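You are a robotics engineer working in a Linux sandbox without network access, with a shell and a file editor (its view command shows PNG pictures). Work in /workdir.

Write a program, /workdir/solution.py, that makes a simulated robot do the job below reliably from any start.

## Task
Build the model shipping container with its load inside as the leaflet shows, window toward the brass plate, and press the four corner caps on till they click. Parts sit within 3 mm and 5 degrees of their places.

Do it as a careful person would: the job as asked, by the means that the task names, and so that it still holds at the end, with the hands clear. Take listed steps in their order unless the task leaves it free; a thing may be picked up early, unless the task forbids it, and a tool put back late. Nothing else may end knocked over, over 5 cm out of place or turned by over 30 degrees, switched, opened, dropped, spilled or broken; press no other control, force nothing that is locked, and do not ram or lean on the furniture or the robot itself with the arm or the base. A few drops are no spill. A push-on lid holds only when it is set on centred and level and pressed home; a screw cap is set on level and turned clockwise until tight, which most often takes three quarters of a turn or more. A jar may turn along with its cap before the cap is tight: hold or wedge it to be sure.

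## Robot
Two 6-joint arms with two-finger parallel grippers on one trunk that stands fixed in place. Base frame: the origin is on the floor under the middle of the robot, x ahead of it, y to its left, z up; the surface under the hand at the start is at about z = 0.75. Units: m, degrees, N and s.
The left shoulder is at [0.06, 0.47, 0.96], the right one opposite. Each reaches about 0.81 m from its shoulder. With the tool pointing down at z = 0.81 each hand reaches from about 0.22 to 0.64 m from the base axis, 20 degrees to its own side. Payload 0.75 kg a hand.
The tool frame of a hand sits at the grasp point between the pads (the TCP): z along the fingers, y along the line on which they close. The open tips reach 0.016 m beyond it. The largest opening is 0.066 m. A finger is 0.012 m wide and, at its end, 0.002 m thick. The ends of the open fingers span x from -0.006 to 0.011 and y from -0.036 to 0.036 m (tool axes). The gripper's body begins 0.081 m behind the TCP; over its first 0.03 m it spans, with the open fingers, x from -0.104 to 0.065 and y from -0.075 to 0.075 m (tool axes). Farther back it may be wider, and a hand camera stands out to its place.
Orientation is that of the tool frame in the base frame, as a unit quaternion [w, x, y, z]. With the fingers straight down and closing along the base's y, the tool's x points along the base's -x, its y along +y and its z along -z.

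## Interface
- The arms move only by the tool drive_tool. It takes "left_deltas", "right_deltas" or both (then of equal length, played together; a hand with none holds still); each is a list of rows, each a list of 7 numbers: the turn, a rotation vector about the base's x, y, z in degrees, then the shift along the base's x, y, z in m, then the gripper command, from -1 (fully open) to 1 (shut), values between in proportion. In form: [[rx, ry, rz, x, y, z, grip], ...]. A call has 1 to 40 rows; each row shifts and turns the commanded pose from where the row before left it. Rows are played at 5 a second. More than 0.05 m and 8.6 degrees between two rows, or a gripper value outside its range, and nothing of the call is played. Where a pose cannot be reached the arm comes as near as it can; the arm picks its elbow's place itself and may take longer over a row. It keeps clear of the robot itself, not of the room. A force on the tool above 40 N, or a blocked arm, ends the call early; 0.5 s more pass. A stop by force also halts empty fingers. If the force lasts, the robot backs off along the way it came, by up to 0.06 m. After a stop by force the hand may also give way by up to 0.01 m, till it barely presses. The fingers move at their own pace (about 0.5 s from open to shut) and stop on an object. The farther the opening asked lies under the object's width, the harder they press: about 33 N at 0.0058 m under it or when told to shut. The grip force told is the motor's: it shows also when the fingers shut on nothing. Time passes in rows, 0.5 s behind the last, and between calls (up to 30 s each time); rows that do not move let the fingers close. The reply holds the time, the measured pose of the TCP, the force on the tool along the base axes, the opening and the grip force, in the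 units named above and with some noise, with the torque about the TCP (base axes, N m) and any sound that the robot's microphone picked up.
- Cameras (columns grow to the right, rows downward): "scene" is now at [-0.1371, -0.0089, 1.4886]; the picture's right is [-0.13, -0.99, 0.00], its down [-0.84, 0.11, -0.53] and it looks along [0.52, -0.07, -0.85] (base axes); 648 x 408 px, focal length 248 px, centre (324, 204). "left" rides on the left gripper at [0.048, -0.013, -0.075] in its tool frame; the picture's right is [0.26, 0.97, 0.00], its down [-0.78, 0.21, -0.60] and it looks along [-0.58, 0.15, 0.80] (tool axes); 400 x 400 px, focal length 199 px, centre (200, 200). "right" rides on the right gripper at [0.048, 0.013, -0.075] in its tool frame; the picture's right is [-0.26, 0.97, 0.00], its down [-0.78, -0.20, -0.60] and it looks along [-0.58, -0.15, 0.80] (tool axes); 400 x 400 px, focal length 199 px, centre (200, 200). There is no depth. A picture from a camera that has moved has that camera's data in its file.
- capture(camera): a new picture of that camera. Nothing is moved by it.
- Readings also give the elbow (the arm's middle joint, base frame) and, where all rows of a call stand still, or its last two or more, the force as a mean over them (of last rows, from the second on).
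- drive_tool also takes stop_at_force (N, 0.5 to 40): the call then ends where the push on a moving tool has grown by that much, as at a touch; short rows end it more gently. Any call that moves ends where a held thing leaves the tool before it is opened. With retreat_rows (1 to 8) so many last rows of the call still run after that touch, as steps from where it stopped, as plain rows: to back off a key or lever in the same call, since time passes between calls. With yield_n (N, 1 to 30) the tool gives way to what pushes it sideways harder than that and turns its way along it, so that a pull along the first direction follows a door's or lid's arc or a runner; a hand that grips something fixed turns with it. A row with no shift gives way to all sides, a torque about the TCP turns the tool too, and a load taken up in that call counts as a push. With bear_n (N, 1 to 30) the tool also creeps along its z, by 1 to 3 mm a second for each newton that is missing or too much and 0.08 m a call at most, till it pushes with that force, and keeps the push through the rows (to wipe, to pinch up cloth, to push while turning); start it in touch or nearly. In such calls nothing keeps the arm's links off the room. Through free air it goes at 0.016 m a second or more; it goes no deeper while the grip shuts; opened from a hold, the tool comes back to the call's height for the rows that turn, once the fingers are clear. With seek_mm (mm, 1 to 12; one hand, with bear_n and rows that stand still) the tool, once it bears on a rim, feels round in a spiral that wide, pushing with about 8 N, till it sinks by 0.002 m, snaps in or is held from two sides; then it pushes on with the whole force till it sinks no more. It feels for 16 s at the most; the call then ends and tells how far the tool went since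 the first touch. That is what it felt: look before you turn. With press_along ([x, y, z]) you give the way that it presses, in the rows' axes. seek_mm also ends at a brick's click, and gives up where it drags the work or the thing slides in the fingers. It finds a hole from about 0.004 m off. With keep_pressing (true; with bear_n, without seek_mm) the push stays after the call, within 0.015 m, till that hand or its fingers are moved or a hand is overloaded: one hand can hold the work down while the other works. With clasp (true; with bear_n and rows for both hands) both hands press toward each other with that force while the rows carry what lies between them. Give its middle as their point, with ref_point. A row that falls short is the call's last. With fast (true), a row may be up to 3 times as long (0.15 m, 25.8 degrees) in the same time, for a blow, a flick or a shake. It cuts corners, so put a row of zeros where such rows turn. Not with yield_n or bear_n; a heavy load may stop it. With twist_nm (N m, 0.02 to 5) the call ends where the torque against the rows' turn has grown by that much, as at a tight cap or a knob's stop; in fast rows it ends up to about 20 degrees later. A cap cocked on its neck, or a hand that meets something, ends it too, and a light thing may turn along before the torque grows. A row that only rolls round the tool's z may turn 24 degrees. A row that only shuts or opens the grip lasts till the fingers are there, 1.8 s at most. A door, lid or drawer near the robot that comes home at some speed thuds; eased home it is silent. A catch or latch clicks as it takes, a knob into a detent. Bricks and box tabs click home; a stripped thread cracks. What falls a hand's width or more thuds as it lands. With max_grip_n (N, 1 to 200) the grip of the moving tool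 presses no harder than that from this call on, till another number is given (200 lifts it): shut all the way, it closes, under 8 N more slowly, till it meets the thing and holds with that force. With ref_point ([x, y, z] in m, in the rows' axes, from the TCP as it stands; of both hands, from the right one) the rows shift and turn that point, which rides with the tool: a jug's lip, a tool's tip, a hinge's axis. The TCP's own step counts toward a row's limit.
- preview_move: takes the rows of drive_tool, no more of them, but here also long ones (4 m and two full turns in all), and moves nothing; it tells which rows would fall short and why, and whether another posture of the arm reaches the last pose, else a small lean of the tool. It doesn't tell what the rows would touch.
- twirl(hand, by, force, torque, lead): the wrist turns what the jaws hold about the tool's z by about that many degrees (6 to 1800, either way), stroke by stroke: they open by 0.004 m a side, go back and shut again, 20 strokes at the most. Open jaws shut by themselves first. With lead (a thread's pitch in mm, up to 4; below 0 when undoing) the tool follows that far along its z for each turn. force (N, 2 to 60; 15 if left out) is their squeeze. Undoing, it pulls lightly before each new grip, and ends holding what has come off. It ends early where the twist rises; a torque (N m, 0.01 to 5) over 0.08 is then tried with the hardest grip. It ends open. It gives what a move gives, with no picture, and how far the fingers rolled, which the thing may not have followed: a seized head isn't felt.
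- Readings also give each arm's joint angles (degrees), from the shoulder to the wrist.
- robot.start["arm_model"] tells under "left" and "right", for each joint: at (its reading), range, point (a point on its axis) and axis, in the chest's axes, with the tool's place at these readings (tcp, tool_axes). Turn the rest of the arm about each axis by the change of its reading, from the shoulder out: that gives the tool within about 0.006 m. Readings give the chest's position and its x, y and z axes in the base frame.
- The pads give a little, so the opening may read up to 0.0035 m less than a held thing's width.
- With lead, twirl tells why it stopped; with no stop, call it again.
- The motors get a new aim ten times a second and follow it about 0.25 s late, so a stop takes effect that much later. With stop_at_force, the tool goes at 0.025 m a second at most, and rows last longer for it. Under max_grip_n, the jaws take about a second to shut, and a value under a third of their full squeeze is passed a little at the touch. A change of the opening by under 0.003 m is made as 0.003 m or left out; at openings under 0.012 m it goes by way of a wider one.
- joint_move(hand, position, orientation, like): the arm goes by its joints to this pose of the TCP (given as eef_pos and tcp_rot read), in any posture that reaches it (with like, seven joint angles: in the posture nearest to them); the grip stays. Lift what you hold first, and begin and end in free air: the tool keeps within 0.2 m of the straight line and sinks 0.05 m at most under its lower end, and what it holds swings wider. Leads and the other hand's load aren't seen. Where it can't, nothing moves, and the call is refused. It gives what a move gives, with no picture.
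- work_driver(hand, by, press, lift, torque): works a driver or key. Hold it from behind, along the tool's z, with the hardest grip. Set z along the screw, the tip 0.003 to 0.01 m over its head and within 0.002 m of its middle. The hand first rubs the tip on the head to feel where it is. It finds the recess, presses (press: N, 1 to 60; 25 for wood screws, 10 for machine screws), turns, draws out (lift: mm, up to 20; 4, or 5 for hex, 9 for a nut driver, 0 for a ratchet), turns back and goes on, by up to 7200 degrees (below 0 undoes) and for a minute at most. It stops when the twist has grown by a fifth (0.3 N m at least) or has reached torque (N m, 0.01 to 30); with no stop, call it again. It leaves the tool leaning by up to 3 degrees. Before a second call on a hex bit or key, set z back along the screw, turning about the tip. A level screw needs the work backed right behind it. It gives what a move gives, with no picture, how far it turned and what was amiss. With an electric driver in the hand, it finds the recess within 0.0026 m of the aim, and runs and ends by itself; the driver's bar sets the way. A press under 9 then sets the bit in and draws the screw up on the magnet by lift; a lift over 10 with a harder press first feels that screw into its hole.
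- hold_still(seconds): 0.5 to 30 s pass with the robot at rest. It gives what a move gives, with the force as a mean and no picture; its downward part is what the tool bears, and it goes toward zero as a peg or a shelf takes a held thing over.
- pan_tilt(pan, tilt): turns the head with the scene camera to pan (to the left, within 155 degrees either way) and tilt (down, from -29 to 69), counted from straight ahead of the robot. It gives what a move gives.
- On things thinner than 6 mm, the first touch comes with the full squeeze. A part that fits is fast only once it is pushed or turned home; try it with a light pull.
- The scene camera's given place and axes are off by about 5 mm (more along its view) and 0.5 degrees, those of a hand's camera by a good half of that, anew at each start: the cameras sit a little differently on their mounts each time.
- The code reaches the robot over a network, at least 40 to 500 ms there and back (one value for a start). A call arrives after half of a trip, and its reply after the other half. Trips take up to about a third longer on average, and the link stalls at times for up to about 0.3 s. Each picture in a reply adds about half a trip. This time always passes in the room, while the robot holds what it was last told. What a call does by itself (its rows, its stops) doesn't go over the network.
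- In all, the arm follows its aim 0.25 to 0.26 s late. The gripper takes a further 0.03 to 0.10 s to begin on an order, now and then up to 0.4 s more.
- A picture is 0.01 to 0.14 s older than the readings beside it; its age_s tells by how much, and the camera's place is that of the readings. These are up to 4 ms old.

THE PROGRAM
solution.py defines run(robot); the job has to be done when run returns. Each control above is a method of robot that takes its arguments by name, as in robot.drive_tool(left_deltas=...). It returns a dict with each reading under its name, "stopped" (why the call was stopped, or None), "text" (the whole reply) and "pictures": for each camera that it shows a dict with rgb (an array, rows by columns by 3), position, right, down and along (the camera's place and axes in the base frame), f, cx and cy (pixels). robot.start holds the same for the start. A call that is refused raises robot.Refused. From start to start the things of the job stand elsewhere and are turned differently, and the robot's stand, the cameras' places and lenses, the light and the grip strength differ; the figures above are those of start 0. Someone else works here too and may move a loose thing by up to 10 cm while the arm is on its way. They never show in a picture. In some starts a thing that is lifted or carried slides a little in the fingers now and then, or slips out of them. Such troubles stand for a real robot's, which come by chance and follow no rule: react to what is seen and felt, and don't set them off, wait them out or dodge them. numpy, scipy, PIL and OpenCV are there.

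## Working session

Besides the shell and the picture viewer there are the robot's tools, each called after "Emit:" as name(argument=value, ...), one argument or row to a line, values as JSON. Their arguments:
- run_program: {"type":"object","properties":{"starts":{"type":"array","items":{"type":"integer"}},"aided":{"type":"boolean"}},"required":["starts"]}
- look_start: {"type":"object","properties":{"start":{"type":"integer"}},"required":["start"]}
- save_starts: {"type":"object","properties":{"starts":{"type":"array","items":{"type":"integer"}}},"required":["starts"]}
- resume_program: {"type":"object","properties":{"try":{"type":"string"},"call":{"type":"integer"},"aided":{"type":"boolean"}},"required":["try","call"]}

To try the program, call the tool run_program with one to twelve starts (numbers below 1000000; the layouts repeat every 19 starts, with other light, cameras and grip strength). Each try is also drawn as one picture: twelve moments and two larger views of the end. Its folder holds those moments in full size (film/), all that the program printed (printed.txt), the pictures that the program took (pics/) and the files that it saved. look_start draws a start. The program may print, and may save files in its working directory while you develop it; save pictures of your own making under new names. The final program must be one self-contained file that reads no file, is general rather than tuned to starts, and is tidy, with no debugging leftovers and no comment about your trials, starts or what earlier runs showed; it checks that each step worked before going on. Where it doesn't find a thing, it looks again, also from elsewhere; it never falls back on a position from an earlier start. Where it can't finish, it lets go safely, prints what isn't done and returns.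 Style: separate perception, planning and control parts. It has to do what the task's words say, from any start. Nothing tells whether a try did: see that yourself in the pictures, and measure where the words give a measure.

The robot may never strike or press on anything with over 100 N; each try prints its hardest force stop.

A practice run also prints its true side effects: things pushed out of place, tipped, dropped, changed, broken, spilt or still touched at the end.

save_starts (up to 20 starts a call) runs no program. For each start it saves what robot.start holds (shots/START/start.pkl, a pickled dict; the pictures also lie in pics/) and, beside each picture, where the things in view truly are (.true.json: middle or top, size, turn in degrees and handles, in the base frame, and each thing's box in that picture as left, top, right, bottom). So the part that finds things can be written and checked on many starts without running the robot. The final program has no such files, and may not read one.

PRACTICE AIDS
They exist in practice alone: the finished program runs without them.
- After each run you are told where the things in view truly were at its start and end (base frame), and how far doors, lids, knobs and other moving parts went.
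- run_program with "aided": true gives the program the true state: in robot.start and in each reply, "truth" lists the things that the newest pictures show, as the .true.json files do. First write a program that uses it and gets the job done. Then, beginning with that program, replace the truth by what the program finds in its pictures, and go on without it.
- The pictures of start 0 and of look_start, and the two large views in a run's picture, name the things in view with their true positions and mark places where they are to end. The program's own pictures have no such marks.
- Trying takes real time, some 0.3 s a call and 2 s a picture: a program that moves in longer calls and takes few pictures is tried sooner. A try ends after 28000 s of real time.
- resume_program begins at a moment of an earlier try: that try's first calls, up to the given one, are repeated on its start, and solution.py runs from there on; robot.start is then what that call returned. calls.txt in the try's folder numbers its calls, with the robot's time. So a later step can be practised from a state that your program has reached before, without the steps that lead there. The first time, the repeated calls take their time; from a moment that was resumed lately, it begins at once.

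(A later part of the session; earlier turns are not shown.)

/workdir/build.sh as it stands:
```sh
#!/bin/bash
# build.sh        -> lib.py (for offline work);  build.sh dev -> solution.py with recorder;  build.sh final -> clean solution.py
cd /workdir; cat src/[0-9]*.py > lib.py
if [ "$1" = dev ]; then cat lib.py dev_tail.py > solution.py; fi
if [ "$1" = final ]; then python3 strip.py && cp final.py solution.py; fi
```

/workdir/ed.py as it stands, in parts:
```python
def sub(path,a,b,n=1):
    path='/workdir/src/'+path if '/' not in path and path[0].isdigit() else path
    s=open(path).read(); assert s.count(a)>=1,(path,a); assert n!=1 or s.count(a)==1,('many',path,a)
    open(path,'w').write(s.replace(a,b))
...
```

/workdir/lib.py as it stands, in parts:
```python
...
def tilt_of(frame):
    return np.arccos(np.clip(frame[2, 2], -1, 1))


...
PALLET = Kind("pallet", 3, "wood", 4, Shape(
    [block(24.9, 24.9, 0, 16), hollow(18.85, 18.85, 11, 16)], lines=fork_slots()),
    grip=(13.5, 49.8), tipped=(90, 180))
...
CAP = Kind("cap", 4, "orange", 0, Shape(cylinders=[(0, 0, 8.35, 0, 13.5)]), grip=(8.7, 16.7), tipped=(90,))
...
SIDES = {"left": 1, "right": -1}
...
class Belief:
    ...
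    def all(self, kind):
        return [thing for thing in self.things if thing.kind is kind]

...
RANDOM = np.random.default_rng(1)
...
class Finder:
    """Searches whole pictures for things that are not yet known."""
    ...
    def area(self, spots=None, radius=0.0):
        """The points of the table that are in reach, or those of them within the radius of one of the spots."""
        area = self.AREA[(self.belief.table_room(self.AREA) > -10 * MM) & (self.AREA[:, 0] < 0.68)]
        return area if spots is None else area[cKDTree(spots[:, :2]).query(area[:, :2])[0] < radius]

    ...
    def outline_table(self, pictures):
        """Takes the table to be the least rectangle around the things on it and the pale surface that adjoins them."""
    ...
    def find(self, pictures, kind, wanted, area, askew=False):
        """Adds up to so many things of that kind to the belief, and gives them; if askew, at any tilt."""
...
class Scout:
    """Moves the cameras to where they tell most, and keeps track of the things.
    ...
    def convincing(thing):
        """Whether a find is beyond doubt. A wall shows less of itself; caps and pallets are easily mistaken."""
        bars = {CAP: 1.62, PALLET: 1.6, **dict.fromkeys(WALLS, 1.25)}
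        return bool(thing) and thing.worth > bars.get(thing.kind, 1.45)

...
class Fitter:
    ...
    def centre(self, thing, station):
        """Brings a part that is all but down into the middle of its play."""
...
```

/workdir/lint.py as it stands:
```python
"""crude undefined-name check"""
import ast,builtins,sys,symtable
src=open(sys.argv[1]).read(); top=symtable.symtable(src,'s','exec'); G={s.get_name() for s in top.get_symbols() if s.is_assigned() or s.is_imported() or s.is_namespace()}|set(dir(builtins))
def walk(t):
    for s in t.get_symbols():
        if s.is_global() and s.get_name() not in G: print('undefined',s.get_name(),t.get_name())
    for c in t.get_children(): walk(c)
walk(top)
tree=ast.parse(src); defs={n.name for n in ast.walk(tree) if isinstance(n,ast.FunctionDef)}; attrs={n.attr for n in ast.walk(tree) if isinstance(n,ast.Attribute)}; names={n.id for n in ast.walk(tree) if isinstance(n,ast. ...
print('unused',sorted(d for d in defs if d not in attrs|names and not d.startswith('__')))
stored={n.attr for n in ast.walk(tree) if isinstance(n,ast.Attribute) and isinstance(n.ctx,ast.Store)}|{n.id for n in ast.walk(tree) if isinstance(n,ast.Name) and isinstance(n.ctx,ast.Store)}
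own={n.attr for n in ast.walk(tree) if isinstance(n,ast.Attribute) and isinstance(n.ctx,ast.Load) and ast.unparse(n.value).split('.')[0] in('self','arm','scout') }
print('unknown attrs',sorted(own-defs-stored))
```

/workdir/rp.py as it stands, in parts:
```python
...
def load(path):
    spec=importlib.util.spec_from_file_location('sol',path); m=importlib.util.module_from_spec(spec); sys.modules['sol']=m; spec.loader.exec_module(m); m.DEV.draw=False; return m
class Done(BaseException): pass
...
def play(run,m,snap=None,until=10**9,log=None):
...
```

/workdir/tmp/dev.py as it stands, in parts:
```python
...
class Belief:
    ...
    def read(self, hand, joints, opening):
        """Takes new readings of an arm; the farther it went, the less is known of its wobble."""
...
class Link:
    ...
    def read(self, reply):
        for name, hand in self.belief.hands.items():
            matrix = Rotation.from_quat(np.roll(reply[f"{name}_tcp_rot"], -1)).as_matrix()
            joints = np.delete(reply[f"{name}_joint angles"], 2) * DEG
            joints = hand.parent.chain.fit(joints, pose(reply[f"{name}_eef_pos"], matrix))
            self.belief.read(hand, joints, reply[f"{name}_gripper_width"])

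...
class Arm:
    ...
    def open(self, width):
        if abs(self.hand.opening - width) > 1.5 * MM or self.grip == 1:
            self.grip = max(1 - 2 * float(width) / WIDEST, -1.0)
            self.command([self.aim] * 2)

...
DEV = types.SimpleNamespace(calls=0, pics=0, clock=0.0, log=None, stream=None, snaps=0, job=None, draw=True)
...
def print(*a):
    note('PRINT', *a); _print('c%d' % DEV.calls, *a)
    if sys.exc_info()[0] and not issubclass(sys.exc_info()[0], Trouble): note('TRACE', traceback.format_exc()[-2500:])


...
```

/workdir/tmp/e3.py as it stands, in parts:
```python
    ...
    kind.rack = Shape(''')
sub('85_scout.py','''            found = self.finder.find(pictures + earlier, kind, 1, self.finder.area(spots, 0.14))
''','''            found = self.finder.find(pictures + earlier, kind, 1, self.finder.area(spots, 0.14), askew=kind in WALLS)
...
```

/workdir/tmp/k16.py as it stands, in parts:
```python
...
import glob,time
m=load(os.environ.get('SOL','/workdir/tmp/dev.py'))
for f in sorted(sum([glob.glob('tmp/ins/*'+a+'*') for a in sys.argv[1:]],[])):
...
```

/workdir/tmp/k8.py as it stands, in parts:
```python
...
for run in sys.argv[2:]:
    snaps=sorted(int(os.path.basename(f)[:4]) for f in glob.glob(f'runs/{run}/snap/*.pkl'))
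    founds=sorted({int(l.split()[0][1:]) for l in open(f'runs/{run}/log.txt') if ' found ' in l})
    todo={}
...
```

```bash
cd /workdir && python3 - <<'EOF'
import sys; sys.path.insert(0,'/workdir')
from ed import sub
sub('85_scout.py','bars = {CAP: 1.62, PALLET: 1.6,','bars = {CAP: 1.62, PALLET: 1.5,')
EOF
./build.sh && cat lib.py dev_tail.py > tmp/dev.py && cat > tmp/k30.py <<'EOF'
"""survey replay; then looks for pallets beyond the three to see what phantoms are worth"""
import sys; sys.path.insert(0,'/workdir')
from rp import *
import io,time
m=load(os.environ.get('SOL','/workdir/tmp/dev.py'))
for run in sys.argv[1:]:
    t0=time.time()
    m.DEV.calls=m.DEV.pics=0; m.RANDOM.bit_generator.state=np.random.default_rng(1).bit_generator.state
    def find_all(self,pictures,centre):
        f=self.finder; area=m.Finder.AREA[::3]
        for side in m.SIDES.values():
            near = (np.abs(area[:, :2] - centre[:2] - (-0.04, 0.3 * side)) < (0.13, 0.14)).all(1)
            f.find(pictures, m.BOARD, 1, area[near])
        f.outline_table(pictures); low={}
        for kind in m.PARTS:
            r=f.find(pictures, kind, kind.count, f.area())
            if len(r)<kind.count or not all(map(self.convincing,r)): low[kind.name]=[round(x.worth,2) for x in r]
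        extra=f.find(pictures,m.PALLET,2,f.area())
        print(run,[(round(float(x.worth),2),(x.middle*1e3).round().astype(int).tolist(),round(np.degrees(m.tilt_of(x.pose)))) for x in r],'EXTRA',[(round(float(x.worth),2),(x.middle*1e3).round().astype(int).tolist(),round(np.degrees(m.tilt_of(x.pose)))) for x in extra],low,'%.0fs'%(time.time()-t0),flush=True)
        raise Done()
    m.Scout.find_all=find_all
    play(run,m,None,10**9,io.StringIO())
EOF
ls runs | tail -50 | tr '\n' ' '; (timeout 560 python3 tmp/k30.py 023_start7{6,7,8,9} 023_start8{0,1} > tmp/a.txt 2>&1 & timeout 560 python3 tmp/k30.py 023_start8{2,3,4,5,6,7} > tmp/b.txt 2>&1; wait; cat tmp/a.txt tmp/b.txt)
```

```text
021_start63 022_start64 022_start65 022_start66 022_start67 022_start68 022_start69 022_start70 022_start71 022_start72 022_start73 022_start74 022_start75 023_start76 023_start77 023_start78 023_start79 023_start80 023_start81 023_start82 023_start83 023_start84 023_start85 023_start86 023_start87 024_start88 024_start89 024_start90 024_start91 024_start92 024_start93 024_start94 024_start95 024_start96 024_start97 024_start98 024_start99 s0_1 s13_2 s14_1 s15_1 s16_5 s17_0 s18_1 s3_1 s3_5 s5_1 s7_1 s8_1 s9_2 023_start76 [(1.91, [373, 290, 770], 0), (1.82, [438, -262, 770], 0), (1.8, [357, 107, 765], 19)] EXTRA [] {} 34s
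023_start77 [(1.93, [354, 245, 769], 0), (1.87, [454, -212, 767], 17), (1.82, [406, 358, 769], 0)] EXTRA [(1.2, [355, 360, 765], 169)] {} 30s
023_start78 [(1.9, [330, 298, 770], 0), (1.83, [427, -160, 770], 0), (1.75, [362, 466, 768], 20)] EXTRA [] {'cap': [np.float64(2.03), np.float64(2.0), np.float64(1.91)]} 31s
023_start79 [(1.89, [329, 156, 770], 0), (1.85, [347, 260, 770], 0), (1.82, [397, -345, 770], 0)] EXTRA [] {'post': [np.float64(1.68), np.float64(1.65), np.float64(1.62), np.float64(1.27)]} 30s
023_start80 [(1.88, [434, -259, 770], 0), (1.77, [519, 138, 770], 0), (1.69, [408, 345, 770], 0)] EXTRA [] {} 29s
023_start81 [(1.94, [285, 129, 770], 0), (1.87, [306, 232, 770], 0), (1.82, [419, -371, 770], 0)] EXTRA [] {} 31s
023_start82 [(1.83, [318, 264, 769], 0), (1.83, [324, 169, 770], 0), (1.79, [362, -310, 766], 21)] EXTRA [] {'cap': [np.float64(1.89), np.float64(1.88), np.float64(1.67)]} 37s
023_start83 [(1.88, [436, -258, 770], 0), (1.73, [402, 219, 770], 0), (1.69, [338, 338, 767], 22)] EXTRA [] {} 29s
023_start84 [(1.87, [439, -276, 770], 0), (1.89, [365, 248, 770], 0), (1.86, [326, 354, 770], 0)] EXTRA [] {} 31s
023_start85 [(1.92, [375, 156, 770], 0), (1.88, [346, 236, 770], 0), (1.77, [318, -310, 766], 19)] EXTRA [] {'cap': [np.float64(1.87), np.float64(1.78), np.float64(1.66)]} 30s
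023_start86 [(1.91, [435, -156, 770], 0), (1.9, [358, 333, 770], 0), (1.73, [336, 430, 768], 20)] EXTRA [(1.26, [360, 335, 774], 2)] {} 28s
023_start87 [(1.97, [381, 252, 770], 0), (1.86, [363, 372, 770], 0), (1.81, [423, -268, 769], 0)] EXTRA [] {} 30s
```

```bash
cd /workdir && for s in 78 79 82 85; do echo == $s; grep -n "found cap\|found post" runs/023_start$s/log.txt | head -12; done
```

```text
== 78
89:c49 p23 t119  found post 0.800 0.916 [0.42 0.45 0.8 ] 0.011
90:c49 p23 t119  found post 0.777 0.920 [0.43 0.39 0.8 ] 0.052
92:c49 p23 t119  found post 0.775 0.846 [ 0.51 -0.35  0.8 ] 0.093
95:c49 p23 t119  found post 0.770 0.843 [ 0.51 -0.28  0.8 ] 0.070
140:c49 p23 t119  found cap 1.140 0.888 [ 0.351 -0.356  0.769] 0.019
143:c49 p23 t119  found cap 1.069 0.933 [ 0.347 -0.295  0.769] 0.011
146:c49 p23 t119  found cap 1.002 0.907 [ 0.479 -0.373  0.769] 0.009
177:c56 p26 t165  found cap 1.085 0.898 [0.47  0.346 0.769] 0.004
205:c63 p29 t190  found cap 1.031 0.951 [0.47  0.346 0.769] 0.009
1066:c791 p205 t2138  found cap 0.926 0.939 [0.431 0.302 0.77 ] 89.936
1094:c797 p208 t2162  found cap 0.923 0.957 [0.431 0.303 0.77 ] 89.973
== 79
96:c49 p23 t109  found post 0.777 0.904 [ 0.45 -0.54  0.8 ] 0.021
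97:c49 p23 t109  found post 0.725 0.927 [0.41 0.21 0.8 ] 0.036
99:c49 p23 t109  found post 0.710 0.915 [ 0.46 -0.47  0.8 ] 0.053
100:c49 p23 t109  found post 0.656 0.616 [0.41 0.26 0.8 ] 0.050
148:c49 p23 t109  found cap 0.990 0.954 [ 0.285 -0.46   0.769] 0.018
151:c49 p23 t109  found cap 0.953 0.969 [ 0.297 -0.393  0.769] 0.018
152:c49 p23 t109  found cap 0.924 0.917 [0.383 0.162 0.769] 0.013
155:c49 p23 t109  found cap 0.851 0.936 [ 0.258 -0.55   0.758] 89.996
189:c56 p26 t157  found post 0.832 0.851 [0.41 0.26 0.8 ] 0.040
944:c728 p189 t1641  found cap 0.937 0.928 [ 0.258 -0.551  0.758] 89.944
== 82
116:c62 p29 t145  found post 0.820 0.938 [0.41 0.26 0.8 ] 0.111
117:c62 p29 t145  found post 0.837 0.929 [0.42 0.2  0.8 ] 0.078
120:c62 p29 t145  found post 0.826 0.865 [ 0.45 -0.55  0.8 ] 0.034
123:c62 p29 t145  found post 0.791 0.912 [ 0.45 -0.48  0.8 ] 0.112
156:c62 p29 t145  found cap 0.949 0.942 [ 0.321 -0.449  0.769] 0.017
157:c62 p29 t145  found cap 0.926 0.957 [0.384 0.128 0.768] 0.016
160:c62 p29 t145  found cap 0.760 0.908 [ 0.263 -0.522  0.757] 0.027
254:c133 p60 t363  found cap 0.761 0.844 [ 0.589 -0.573  0.758] 90.034
282:c139 p63 t388  found cap 1.020 0.967 [ 0.589 -0.573  0.758] 89.914
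754:c441 p151 t1157  found post 0.854 0.968 [0.43 0.23 0.8 ] 0.070
779:c466 p156 t1224  found post 0.865 0.903 [0.513 0.227 0.776] 83.645
806:c472 p159 t1245  found post 0.685 0.970 [0.44 0.28 0.8 ] 0.030
== 85
99:c49 p23 t120  found post 0.827 0.930 [0.45 0.21 0.8 ] 0.060
100:c49 p23 t120  found post 0.797 0.910 [0.45 0.26 0.8 ] 0.045
103:c49 p23 t120  found post 0.851 0.846 [ 0.51 -0.48  0.8 ] 0.002
106:c49 p23 t120  found post 0.854 0.686 [ 0.51 -0.55  0.8 ] 0.164
146:c49 p23 t120  found cap 0.954 0.914 [ 0.314 -0.436  0.758] 89.966
149:c49 p23 t120  found cap 0.902 0.882 [ 0.38  -0.467  0.769] 0.040
152:c49 p23 t120  found cap 0.947 0.717 [ 0.317 -0.523  0.759] 77.574
211:c65 p30 t183  found cap 0.927 0.838 [0.422 0.156 0.769] 0.024
239:c71 p33 t201  found cap 1.018 0.958 [0.422 0.156 0.769] 0.014
1006:c697 p186 t1762  found cap 1.049 0.882 [ 0.317 -0.524  0.758] 90.009
1077:c742 p197 t1894  found cap 1.026 0.865 [ 0.314 -0.436  0.758] 89.942
```

```bash
cd /workdir && ls runs/023_start76/snap | head -8; cat > tmp/k31.py <<'EOF'
"""replays the pallet phase of recorded runs with the new pallet model, as far as the calls agree"""
import sys; sys.path.insert(0,'/workdir')
from rp import *
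import io,time,glob
m=load(os.environ.get('SOL','/workdir/tmp/dev.py'))
for run in sys.argv[1:]:
    snaps=sorted(int(os.path.basename(f)[:4]) for f in glob.glob(f'runs/{run}/snap/*.pkl'))
    old=open(f'runs/{run}/log.txt').read().split('\n')
    for a,b in zip(snaps[:3],snaps[1:4]):
        log=io.StringIO()
        try: play(run,m,a,b,log)
        except Exception as e: print('EXC',repr(e))
        keep=lambda l: any(w in l for w in ('lined up pallet','seat pallet','saw pallet'))
        new=[l for l in log.getvalue().split('\n') if keep(l)]
        last=int(new[-1].split()[0][1:]) if new else a
        print('==',run,a,b)
        print('\n'.join('  old '+l for l in old if keep(l) and a<int(l.split()[0][1:])<=last and 'saw' not in l))
        print('\n'.join('  new '+l for l in new if 'saw' not in l),flush=True)
EOF
grep -n "saw" runs/023_start76/log.txt | sed -n '200,204p'; (timeout 400 python3 tmp/k31.py 023_start76 023_start80 > tmp/a.txt 2>&1 & timeout 400 python3 tmp/k31.py 023_start83 023_start86 > tmp/b.txt 2>&1; wait; cat tmp/a.txt tmp/b.txt)
```

```text
0049.pkl
0132.pkl
0165.pkl
0226.pkl
0271.pkl
0301.pkl
0324.pkl
0345.pkl
299:c188 p51 t530    saw r palle:0.08/35 1
300:c188 p51 t530    saw r palle:0.41/33 1
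301:c188 p51 t530    saw r palle:0.50/44 1
302:c188 p51 t530    saw r palle:0.11/11 1
303:c188 p51 t530    saw r palle:0.44/65 1
diverged at 125 drive_tool capture
== 023_start76 49 132
  old c121 p32 t358  lined up pallet 2 [-0.225  0.029 -0.007 -0.445 -0.796 -0.761] 2.363
  new c121 p32 t358  lined up pallet 2 [-0.202 -0.023  0.015 -0.348 -0.678 -0.776] 2.363
== 023_start76 132 165
  old c153 p42 t447  lined up pallet 2 [ 0.43  0.11 -0.57  0.86  0.33  2.06] 2.363
  old c165 p46 t469  seat pallet [-0.135  0.155  0.037  0.354 -0.379 -0.167] -0.040
  new c153 p42 t447  lined up pallet 2 [ 0.47  0.15 -0.56  0.92  0.39  2.06] 2.363
  new c165 p46 t469  seat pallet [-0.145  0.174  0.031  0.288 -0.404 -0.116] 0.022
c177 Trouble: the right arm was stopped (stopped in row 7 (right hand): the held thing left the tool; the commanded pose is now the measured one).
diverged at 218 drive_tool capture
== 023_start76 165 226
  old c211 p57 t616  lined up pallet 2 [ 0.11 -0.45  0.41  0.43 -0.33 -1.07] 2.363
  new c211 p57 t616  lined up pallet 2 [-0.19 -0.48  0.39  0.5  -0.42 -1.12] 2.363
== 023_start80 49 122
  old c106 p30 t279  lined up pallet 2 [-0.24 -0.14  0.19 -0.91 -0.13 -1.53] 2.363
  old c122 p34 t306  seat pallet [-0.012  0.059  0.167  0.423  0.217 -0.128] -0.097
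  new c106 p30 t279  lined up pallet 2 [-0.23 -0.16  0.17 -0.84 -0.06 -1.53] 2.363
  new c122 p34 t306  seat pallet [-0.046  0.078  0.133  0.387  0.205 -0.09 ] -0.036
diverged at 143 capture drive_tool
== 023_start80 122 151
  old c134 p37 t347  lined up pallet 2 [ 0.19  0.57 -0.09 -0.96  0.78 -0.92] 2.363
  new c134 p37 t347  lined up pallet 2 [ 0.2   0.55 -0.04 -0.88  0.76 -0.97] 2.363
== 023_start80 151 177
  old c166 p46 t423  lined up pallet 2 [ 0.164  0.473 -0.139  0.388  0.13   0.147] 2.363
  old c177 p50 t441  seat pallet [ 0.021 -0.1   -0.017 -0.372  0.547 -0.195] -0.142
  new c166 p46 t423  lined up pallet 2 [ 0.139  0.495 -0.14   0.343  0.114  0.061] 2.363
  new c177 p50 t441  seat pallet [ 0.012 -0.088 -0.001 -0.348  0.551 -0.195] -0.152
== 023_start83 49 114
  old c104 p30 t272  lined up pallet 2 [ 0.08 -0.37  0.01  0.27  1.25 -2.09] 2.363
  old c114 p34 t288  seat pallet [ 0.042  0.011 -0.025  0.324 -0.312  0.022] 0.045
  new c104 p30 t272  lined up pallet 2 [ 0.15 -0.36 -0.01  0.28  1.22 -2.27] 2.363
  new c114 p34 t288  seat pallet [ 0.016  0.004 -0.039  0.316 -0.294  0.051] 0.060
diverged at 122 capture drive_tool
== 023_start83 114 153


== 023_start83 153 181
  old c168 p47 t444  lined up pallet 2 [-0.05 -0.1   0.01 -0.4   0.72 -1.77] 2.363
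  old c181 p51 t466  seat pallet [-0.338 -0.114 -0.157 -0.276 -0.162  0.242] 0.438
  new c168 p47 t444  lined up pallet 2 [-0.08 -0.05  0.02 -0.35  0.7  -1.73] 2.363
  new c181 p51 t466  seat pallet [-0.294 -0.085 -0.077 -0.285  0.214  0.159] 0.324
== 023_start86 49 116
  old c106 p30 t305  lined up pallet 2 [-0.07 -0.52  0.09 -0.59 -0.61 -1.35] 2.363
  old c116 p34 t322  seat pallet [ 0.043  0.159 -0.139 -0.315 -0.034  0.041] 0.129
  new c106 p30 t305  lined up pallet 2 [-0.09 -0.64  0.07 -0.46 -0.64 -1.39] 2.363
  new c116 p34 t322  seat pallet [ 0.005  0.02  -0.135 -0.257 -0.037  0.045] 0.056
diverged at 129 capture drive_tool
== 023_start86 116 149


== 023_start86 149 174
  old c164 p47 t475  lined up pallet 2 [-0.1   0.23  0.1   1.43 -0.97 -1.27] 2.363
  old c174 p51 t494  seat pallet [ 0.081 -0.03  -0.112 -0.031 -0.062  0.026] 0.074
  new c164 p47 t475  lined up pallet 2 [-0.01  0.16  0.07  1.44 -0.98 -1.22] 2.363
  new c174 p51 t494  seat pallet [ 0.098 -0.061 -0.124  0.023 -0.058  0.042] 0.111
```

```bash
cd /workdir && cat > tmp/k32.py <<'EOF'
import sys; sys.path.insert(0,'/workdir')
from rp import *
import io
m=load('/workdir/tmp/dev.py')
for run,a,b in (('023_start83',114,122),('023_start86',116,129),('023_start80',122,143),('023_start76',49,125)):
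    log=io.StringIO(); play(run,m,a,b+1,log)
    old=[l for l in open(f'runs/{run}/log.txt').read().split('\n') if l.startswith('c') and l.split()[0][1:].isdigit() and b-8<int(l.split()[0][1:])<=b+2]
    print('==',run); print('\n'.join(' old '+l[:200] for l in old[-9:])); print('\n'.join(' new '+l[:200] for l in log.getvalue().split('\n')[-7:]))
EOF
python3 tmp/k32.py
```

```text
diverged at 122 capture drive_tool
== 023_start83
 old c122 p37 t320    saw l palle:0.34/117 1
 old c122 p37 t320    saw l palle:0.70/117 1
 old c122 p37 t320    saw l palle:0.72/169 1
 old c122 p37 t320    saw l palle:0.16/147 1
 old c122 p37 t320    saw l palle:0.82/169 1
 old c122 p37 t320    saw l palle:0.88/147 1
 old c122 p37 t320  found pallet 0.945 0.853 [0.337 0.338 0.766] 24.175
 old c122 p37 t320  plan direct 2.285
 old c122 p37 t320  move pallet left [0.337 0.338 0.766] 24.175 True
 new c114 p34 t0  === FILL pallet [0.    0.    0.018] plinth [ 0.401 -0.064 -0.425]
 new c118 p35 t304    saw l short:0.56/64 6
 new c120 p36 t313    saw l board:0.98/140 1
 new 
diverged at 129 capture drive_tool
== 023_start86
 old c125 p37 t361    saw l palle:0.16/120 1
 old c125 p37 t361    saw l palle:0.55/111 1
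 old c125 p37 t361    saw l palle:0.67/169 1
 old c125 p37 t361    saw l palle:0.58/169 1
 old c125 p37 t361  found pallet 0.950 0.693 [0.337 0.429 0.768] 21.032
 old c125 p37 t361  plan direct 1.771
 old c125 p37 t361  move pallet left [0.337 0.429 0.768] 21.032 True
 old c129 p38 t374    saw l  8
 old c130 p38 t376  settled 0 [-0.56  0.2  -0.46 -0.02 -0.96  0.  ]
 new c125 p37 t361    saw l palle:0.46/56 1
 new c125 p37 t361    saw l palle:0.74/217 1
 new c125 p37 t361    saw l palle:0.85/217 1
 new c125 p37 t361  found pallet 0.927 0.813 [0.336 0.43  0.769] 20.242
 new c125 p37 t361  plan direct 1.728
 new c125 p37 t361  move pallet left [0.336 0.43  0.769] 20.242 True
 new 
diverged at 143 capture drive_tool
== 023_start80
 old c142 p39 t363  settled 2 [-0.12  -0.112 -0.061  0.401  0.48  -0.723]
 old c144 p41 t363    saw l plint:0.88/634 palle:1.00/102 14
 old c144 p41 t363    saw r plint:0.86/471 palle:0.82/37 5
 old c144 p41 t363    saw l palle*:0.97/261 1
 old c144 p41 t363    saw r palle*:0.85/89 1
 old c144 p41 t363    saw l palle*:0.97/261 1
 old c144 p41 t363    saw r palle*:0.85/89 1
 old c144 p41 t363  reconsider pallet 2 [1.93 0.93] [1.83 0.93] [ 0.144  0.08   0.032  0.035  0.096 -0.067]
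 old c145 p41 t367  dip pallet [-0.11  0.25  0.34  0.87 -0.13 -1.68]
 new c137 p39 t351    saw l palle*:0.97/310 1
 new c137 p39 t351    saw r palle*:0.87/92 1
 new c137 p39 t351  reconsider pallet 2 [1.93 0.94] [1.82 0.94] [ 0.109  0.118  0.119 -0.025  0.109 -0.003]
 new c138 p39 t355  dip pallet [-0.17  0.31 -0.09 -1.16 -0.44 -1.37]
 new c139 p39 t357  dip pallet [-0.06  0.19 -0.08 -0.29  0.4  -1.68]
 new c139 p39 t357  miss pallet 1 [ 0.045  0.116 -0.06  -0.469  0.177  0.447] [False False]
 new 
diverged at 125 drive_tool capture
== 023_start76
 old c121 p32 t358  lined up pallet 2 [-0.225  0.029 -0.007 -0.445 -0.796 -0.761] 2.363
 old c125 p32 t369  settled 4 [ 0.043 -0.111 -0.029  0.019  0.508  0.127]
 old c127 p34 t369    saw l palle:0.14/45 plint:0.96/1122 9
 old c127 p34 t369    saw r plint:0.97/602 palle:0.55/33 3
 old c127 p34 t369    saw l palle*:0.99/262 1
 old c127 p34 t369    saw r palle*:0.94/65 1
 old c127 p34 t369    saw l palle*:0.98/263 1
 old c127 p34 t369    saw r palle*:0.94/65 1
 old c127 p34 t369  reconsider pallet 2 [1.85 0.97] [1.75 0.96] [-0.216  0.123 -0.027 -0.185 -0.038  0.097]
 new c121 p32 t358    saw r palle*:0.87/97 1
 new c121 p32 t358    saw l palle*:0.96/310 1
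 new c121 p32 t358    saw r palle*:0.88/97 1
 new c121 p32 t358  reconsider pallet 2 [1.73 0.93] [1.63 0.93] [ 0.01   0.157 -0.309  0.047 -0.005  0.246]
 new c121 p32 t358  lined up pallet 2 [-0.202 -0.023  0.015 -0.348 -0.678 -0.776] 2.363
 new c124 p32 t367  settled 3 [ 0.019 -0.052 -0.038  0.049  0.474  0.031]
 new 
```

```bash
cd /workdir && ./build.sh final && python3 lint.py solution.py; cp solution.py tmp/final025.py; rm -rf src_025; cp -r src src_025; diff tmp/final024.py solution.py; awk 'length>120' solution.py | wc -l; grep -n "note(\|open(\|truth" solution.py | head; python3 -c "
import importlib.util,time
t=time.time(); s=importlib.util.spec_from_file_location('s','solution.py'); m=importlib.util.module_from_spec(s); s.loader.exec_module(m); print('ok',time.time()-t)"; df -h /workdir | tail -1; free -m
```

```text
unused ['run']
unknown attrs ['Refused', 'T', 'append', 'astype', 'clip', 'copy', 'get', 'items', 'max', 'mean', 'min', 'pop', 'setdefault', 'sum', 'tolist']
145c145
<     Holes (x, y, radius, z) and upright stripes (x, y, low, high) only add edges.
---
>     Holes (x, y, radius, z) and lines on a face (start, end, the face's normal) only add edges.
151c151
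<     def __init__(self, blocks=(), cylinders=(), holes=(), stripes=()):
---
>     def __init__(self, blocks=(), cylinders=(), holes=(), lines=()):
162,163c162,163
<         for x, y, low, high in np.array(stripes, float).reshape(-1, 4) * MM:
<             chains.append(self._line(np.array([x, y, low]), np.array([x, y, high]), *[Y * np.sign(y)] * 2))
---
>         for start, end, normal in np.array(lines, float).reshape(-1, 3, 3):
>             chains.append(self._line(start * MM, end * MM, normal, normal))
335,336c335,337
<     shape = Shape([plate] + [hollow(half_length - 9, 1.9, 4.5, 79.5)] * glazed,
<                   stripes=[(x + side, y, 8, 38) for x in bars for side in (-0.9, 0.9) for y in (-1.9, 1.9)])
---
>     lines = [((x + side, y, 8), (x + side, y, 38), Y * np.sign(y))
>              for x in bars for side in (-0.9, 0.9) for y in (-1.9, 1.9)]
>     shape = Shape([plate] + [hollow(half_length - 9, 1.9, 4.5, 79.5)] * glazed, lines=lines)
343a345,352
> def fork_slots():
>     """The rims of the two dark slots in each side of a pallet."""
>     rim = np.array([(-7.2, 24.9, 2.9), (7.2, 24.9, 2.9), (7.2, 24.9, 7.9), (-7.2, 24.9, 7.9)])
>     sides = [rot(Z * quarter * np.pi / 2).round() for quarter in range(4)]
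>     return [(side @ (start + X * x), side @ (end + X * x), side @ Y)
>             for side in sides for x in (-11.5, 11.5) for start, end in zip(rim, np.roll(rim, 1, 0))]
> 
> 
351,352c360,362
< PALLET = Kind("pallet", 3, "wood", 4, Shape([block(24.9, 24.9, 0, 16), hollow(18.85, 18.85, 11, 16)]),
<               grip=(13.5, 49.8), tipped=(90, 180))
---
> PALLET = Kind("pallet", 3, "wood", 4, Shape(
>     [block(24.9, 24.9, 0, 16), hollow(18.85, 18.85, 11, 16)], lines=fork_slots()),
>     grip=(13.5, 49.8), tipped=(90, 180))
1357a1368,1369
>         guesses += [seat.place for seat in self.seats if seat.kind is kind and not seat.part
>                     and (norm(area[:, :2] - seat.place[:2, 3], 1) < 20 * MM).any()]
1359c1371
<         for guess in guesses + [seat.place for seat in self.seats if seat.kind is kind and not seat.part]:
---
>         for guess in guesses:
1374c1386,1388
<         """Adds a thing to the belief and fits it to the pictures. A board's rim looks like a pallet on its side."""
---
>         """Adds a thing to the belief and fits it to the pictures. A known pallet is easily seen a second time."""
>         middle = apply(place, kind.shape.middle)
>         double = kind is PALLET and any(norm(other.middle - middle) < 45 * MM for other in self.belief.all(kind))
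1376,1377c1390
<         like_a_rim = kind is PALLET and abs(place[2, 2]) < 0.7
<         thing.worth = score + self.sight.refine(thing, self.best_pictures(pictures, kind, place, 6)) - 0.15 * like_a_rim
---
>         thing.worth = score + self.sight.refine(thing, self.best_pictures(pictures, kind, place, 6)) - 0.25 * double
2484c2497
<         bars = {CAP: 1.62, PALLET: 1.6, **dict.fromkeys(WALLS, 1.25)}
---
>         bars = {CAP: 1.62, PALLET: 1.5, **dict.fromkeys(WALLS, 1.25)}
0
2284:    def open(self, width):
2293:            self.open(WIDEST)
2661:        arm.open(min(opening, touch.hand.opening + 1 * MM))
2663:        arm.open(opening)
2669:        arm.open(touch.opening)
2685:        self.arms[hand].open(opening)
2790:        self.arms[hand].open(opening)
ok 0.4099388122558594
/dev/vda        252G   17G   65G  21% /
               total        used        free      shared  buff/cache   available
Mem:            3984         425        3003          13         828        3559
Swap:              0           0           0
```

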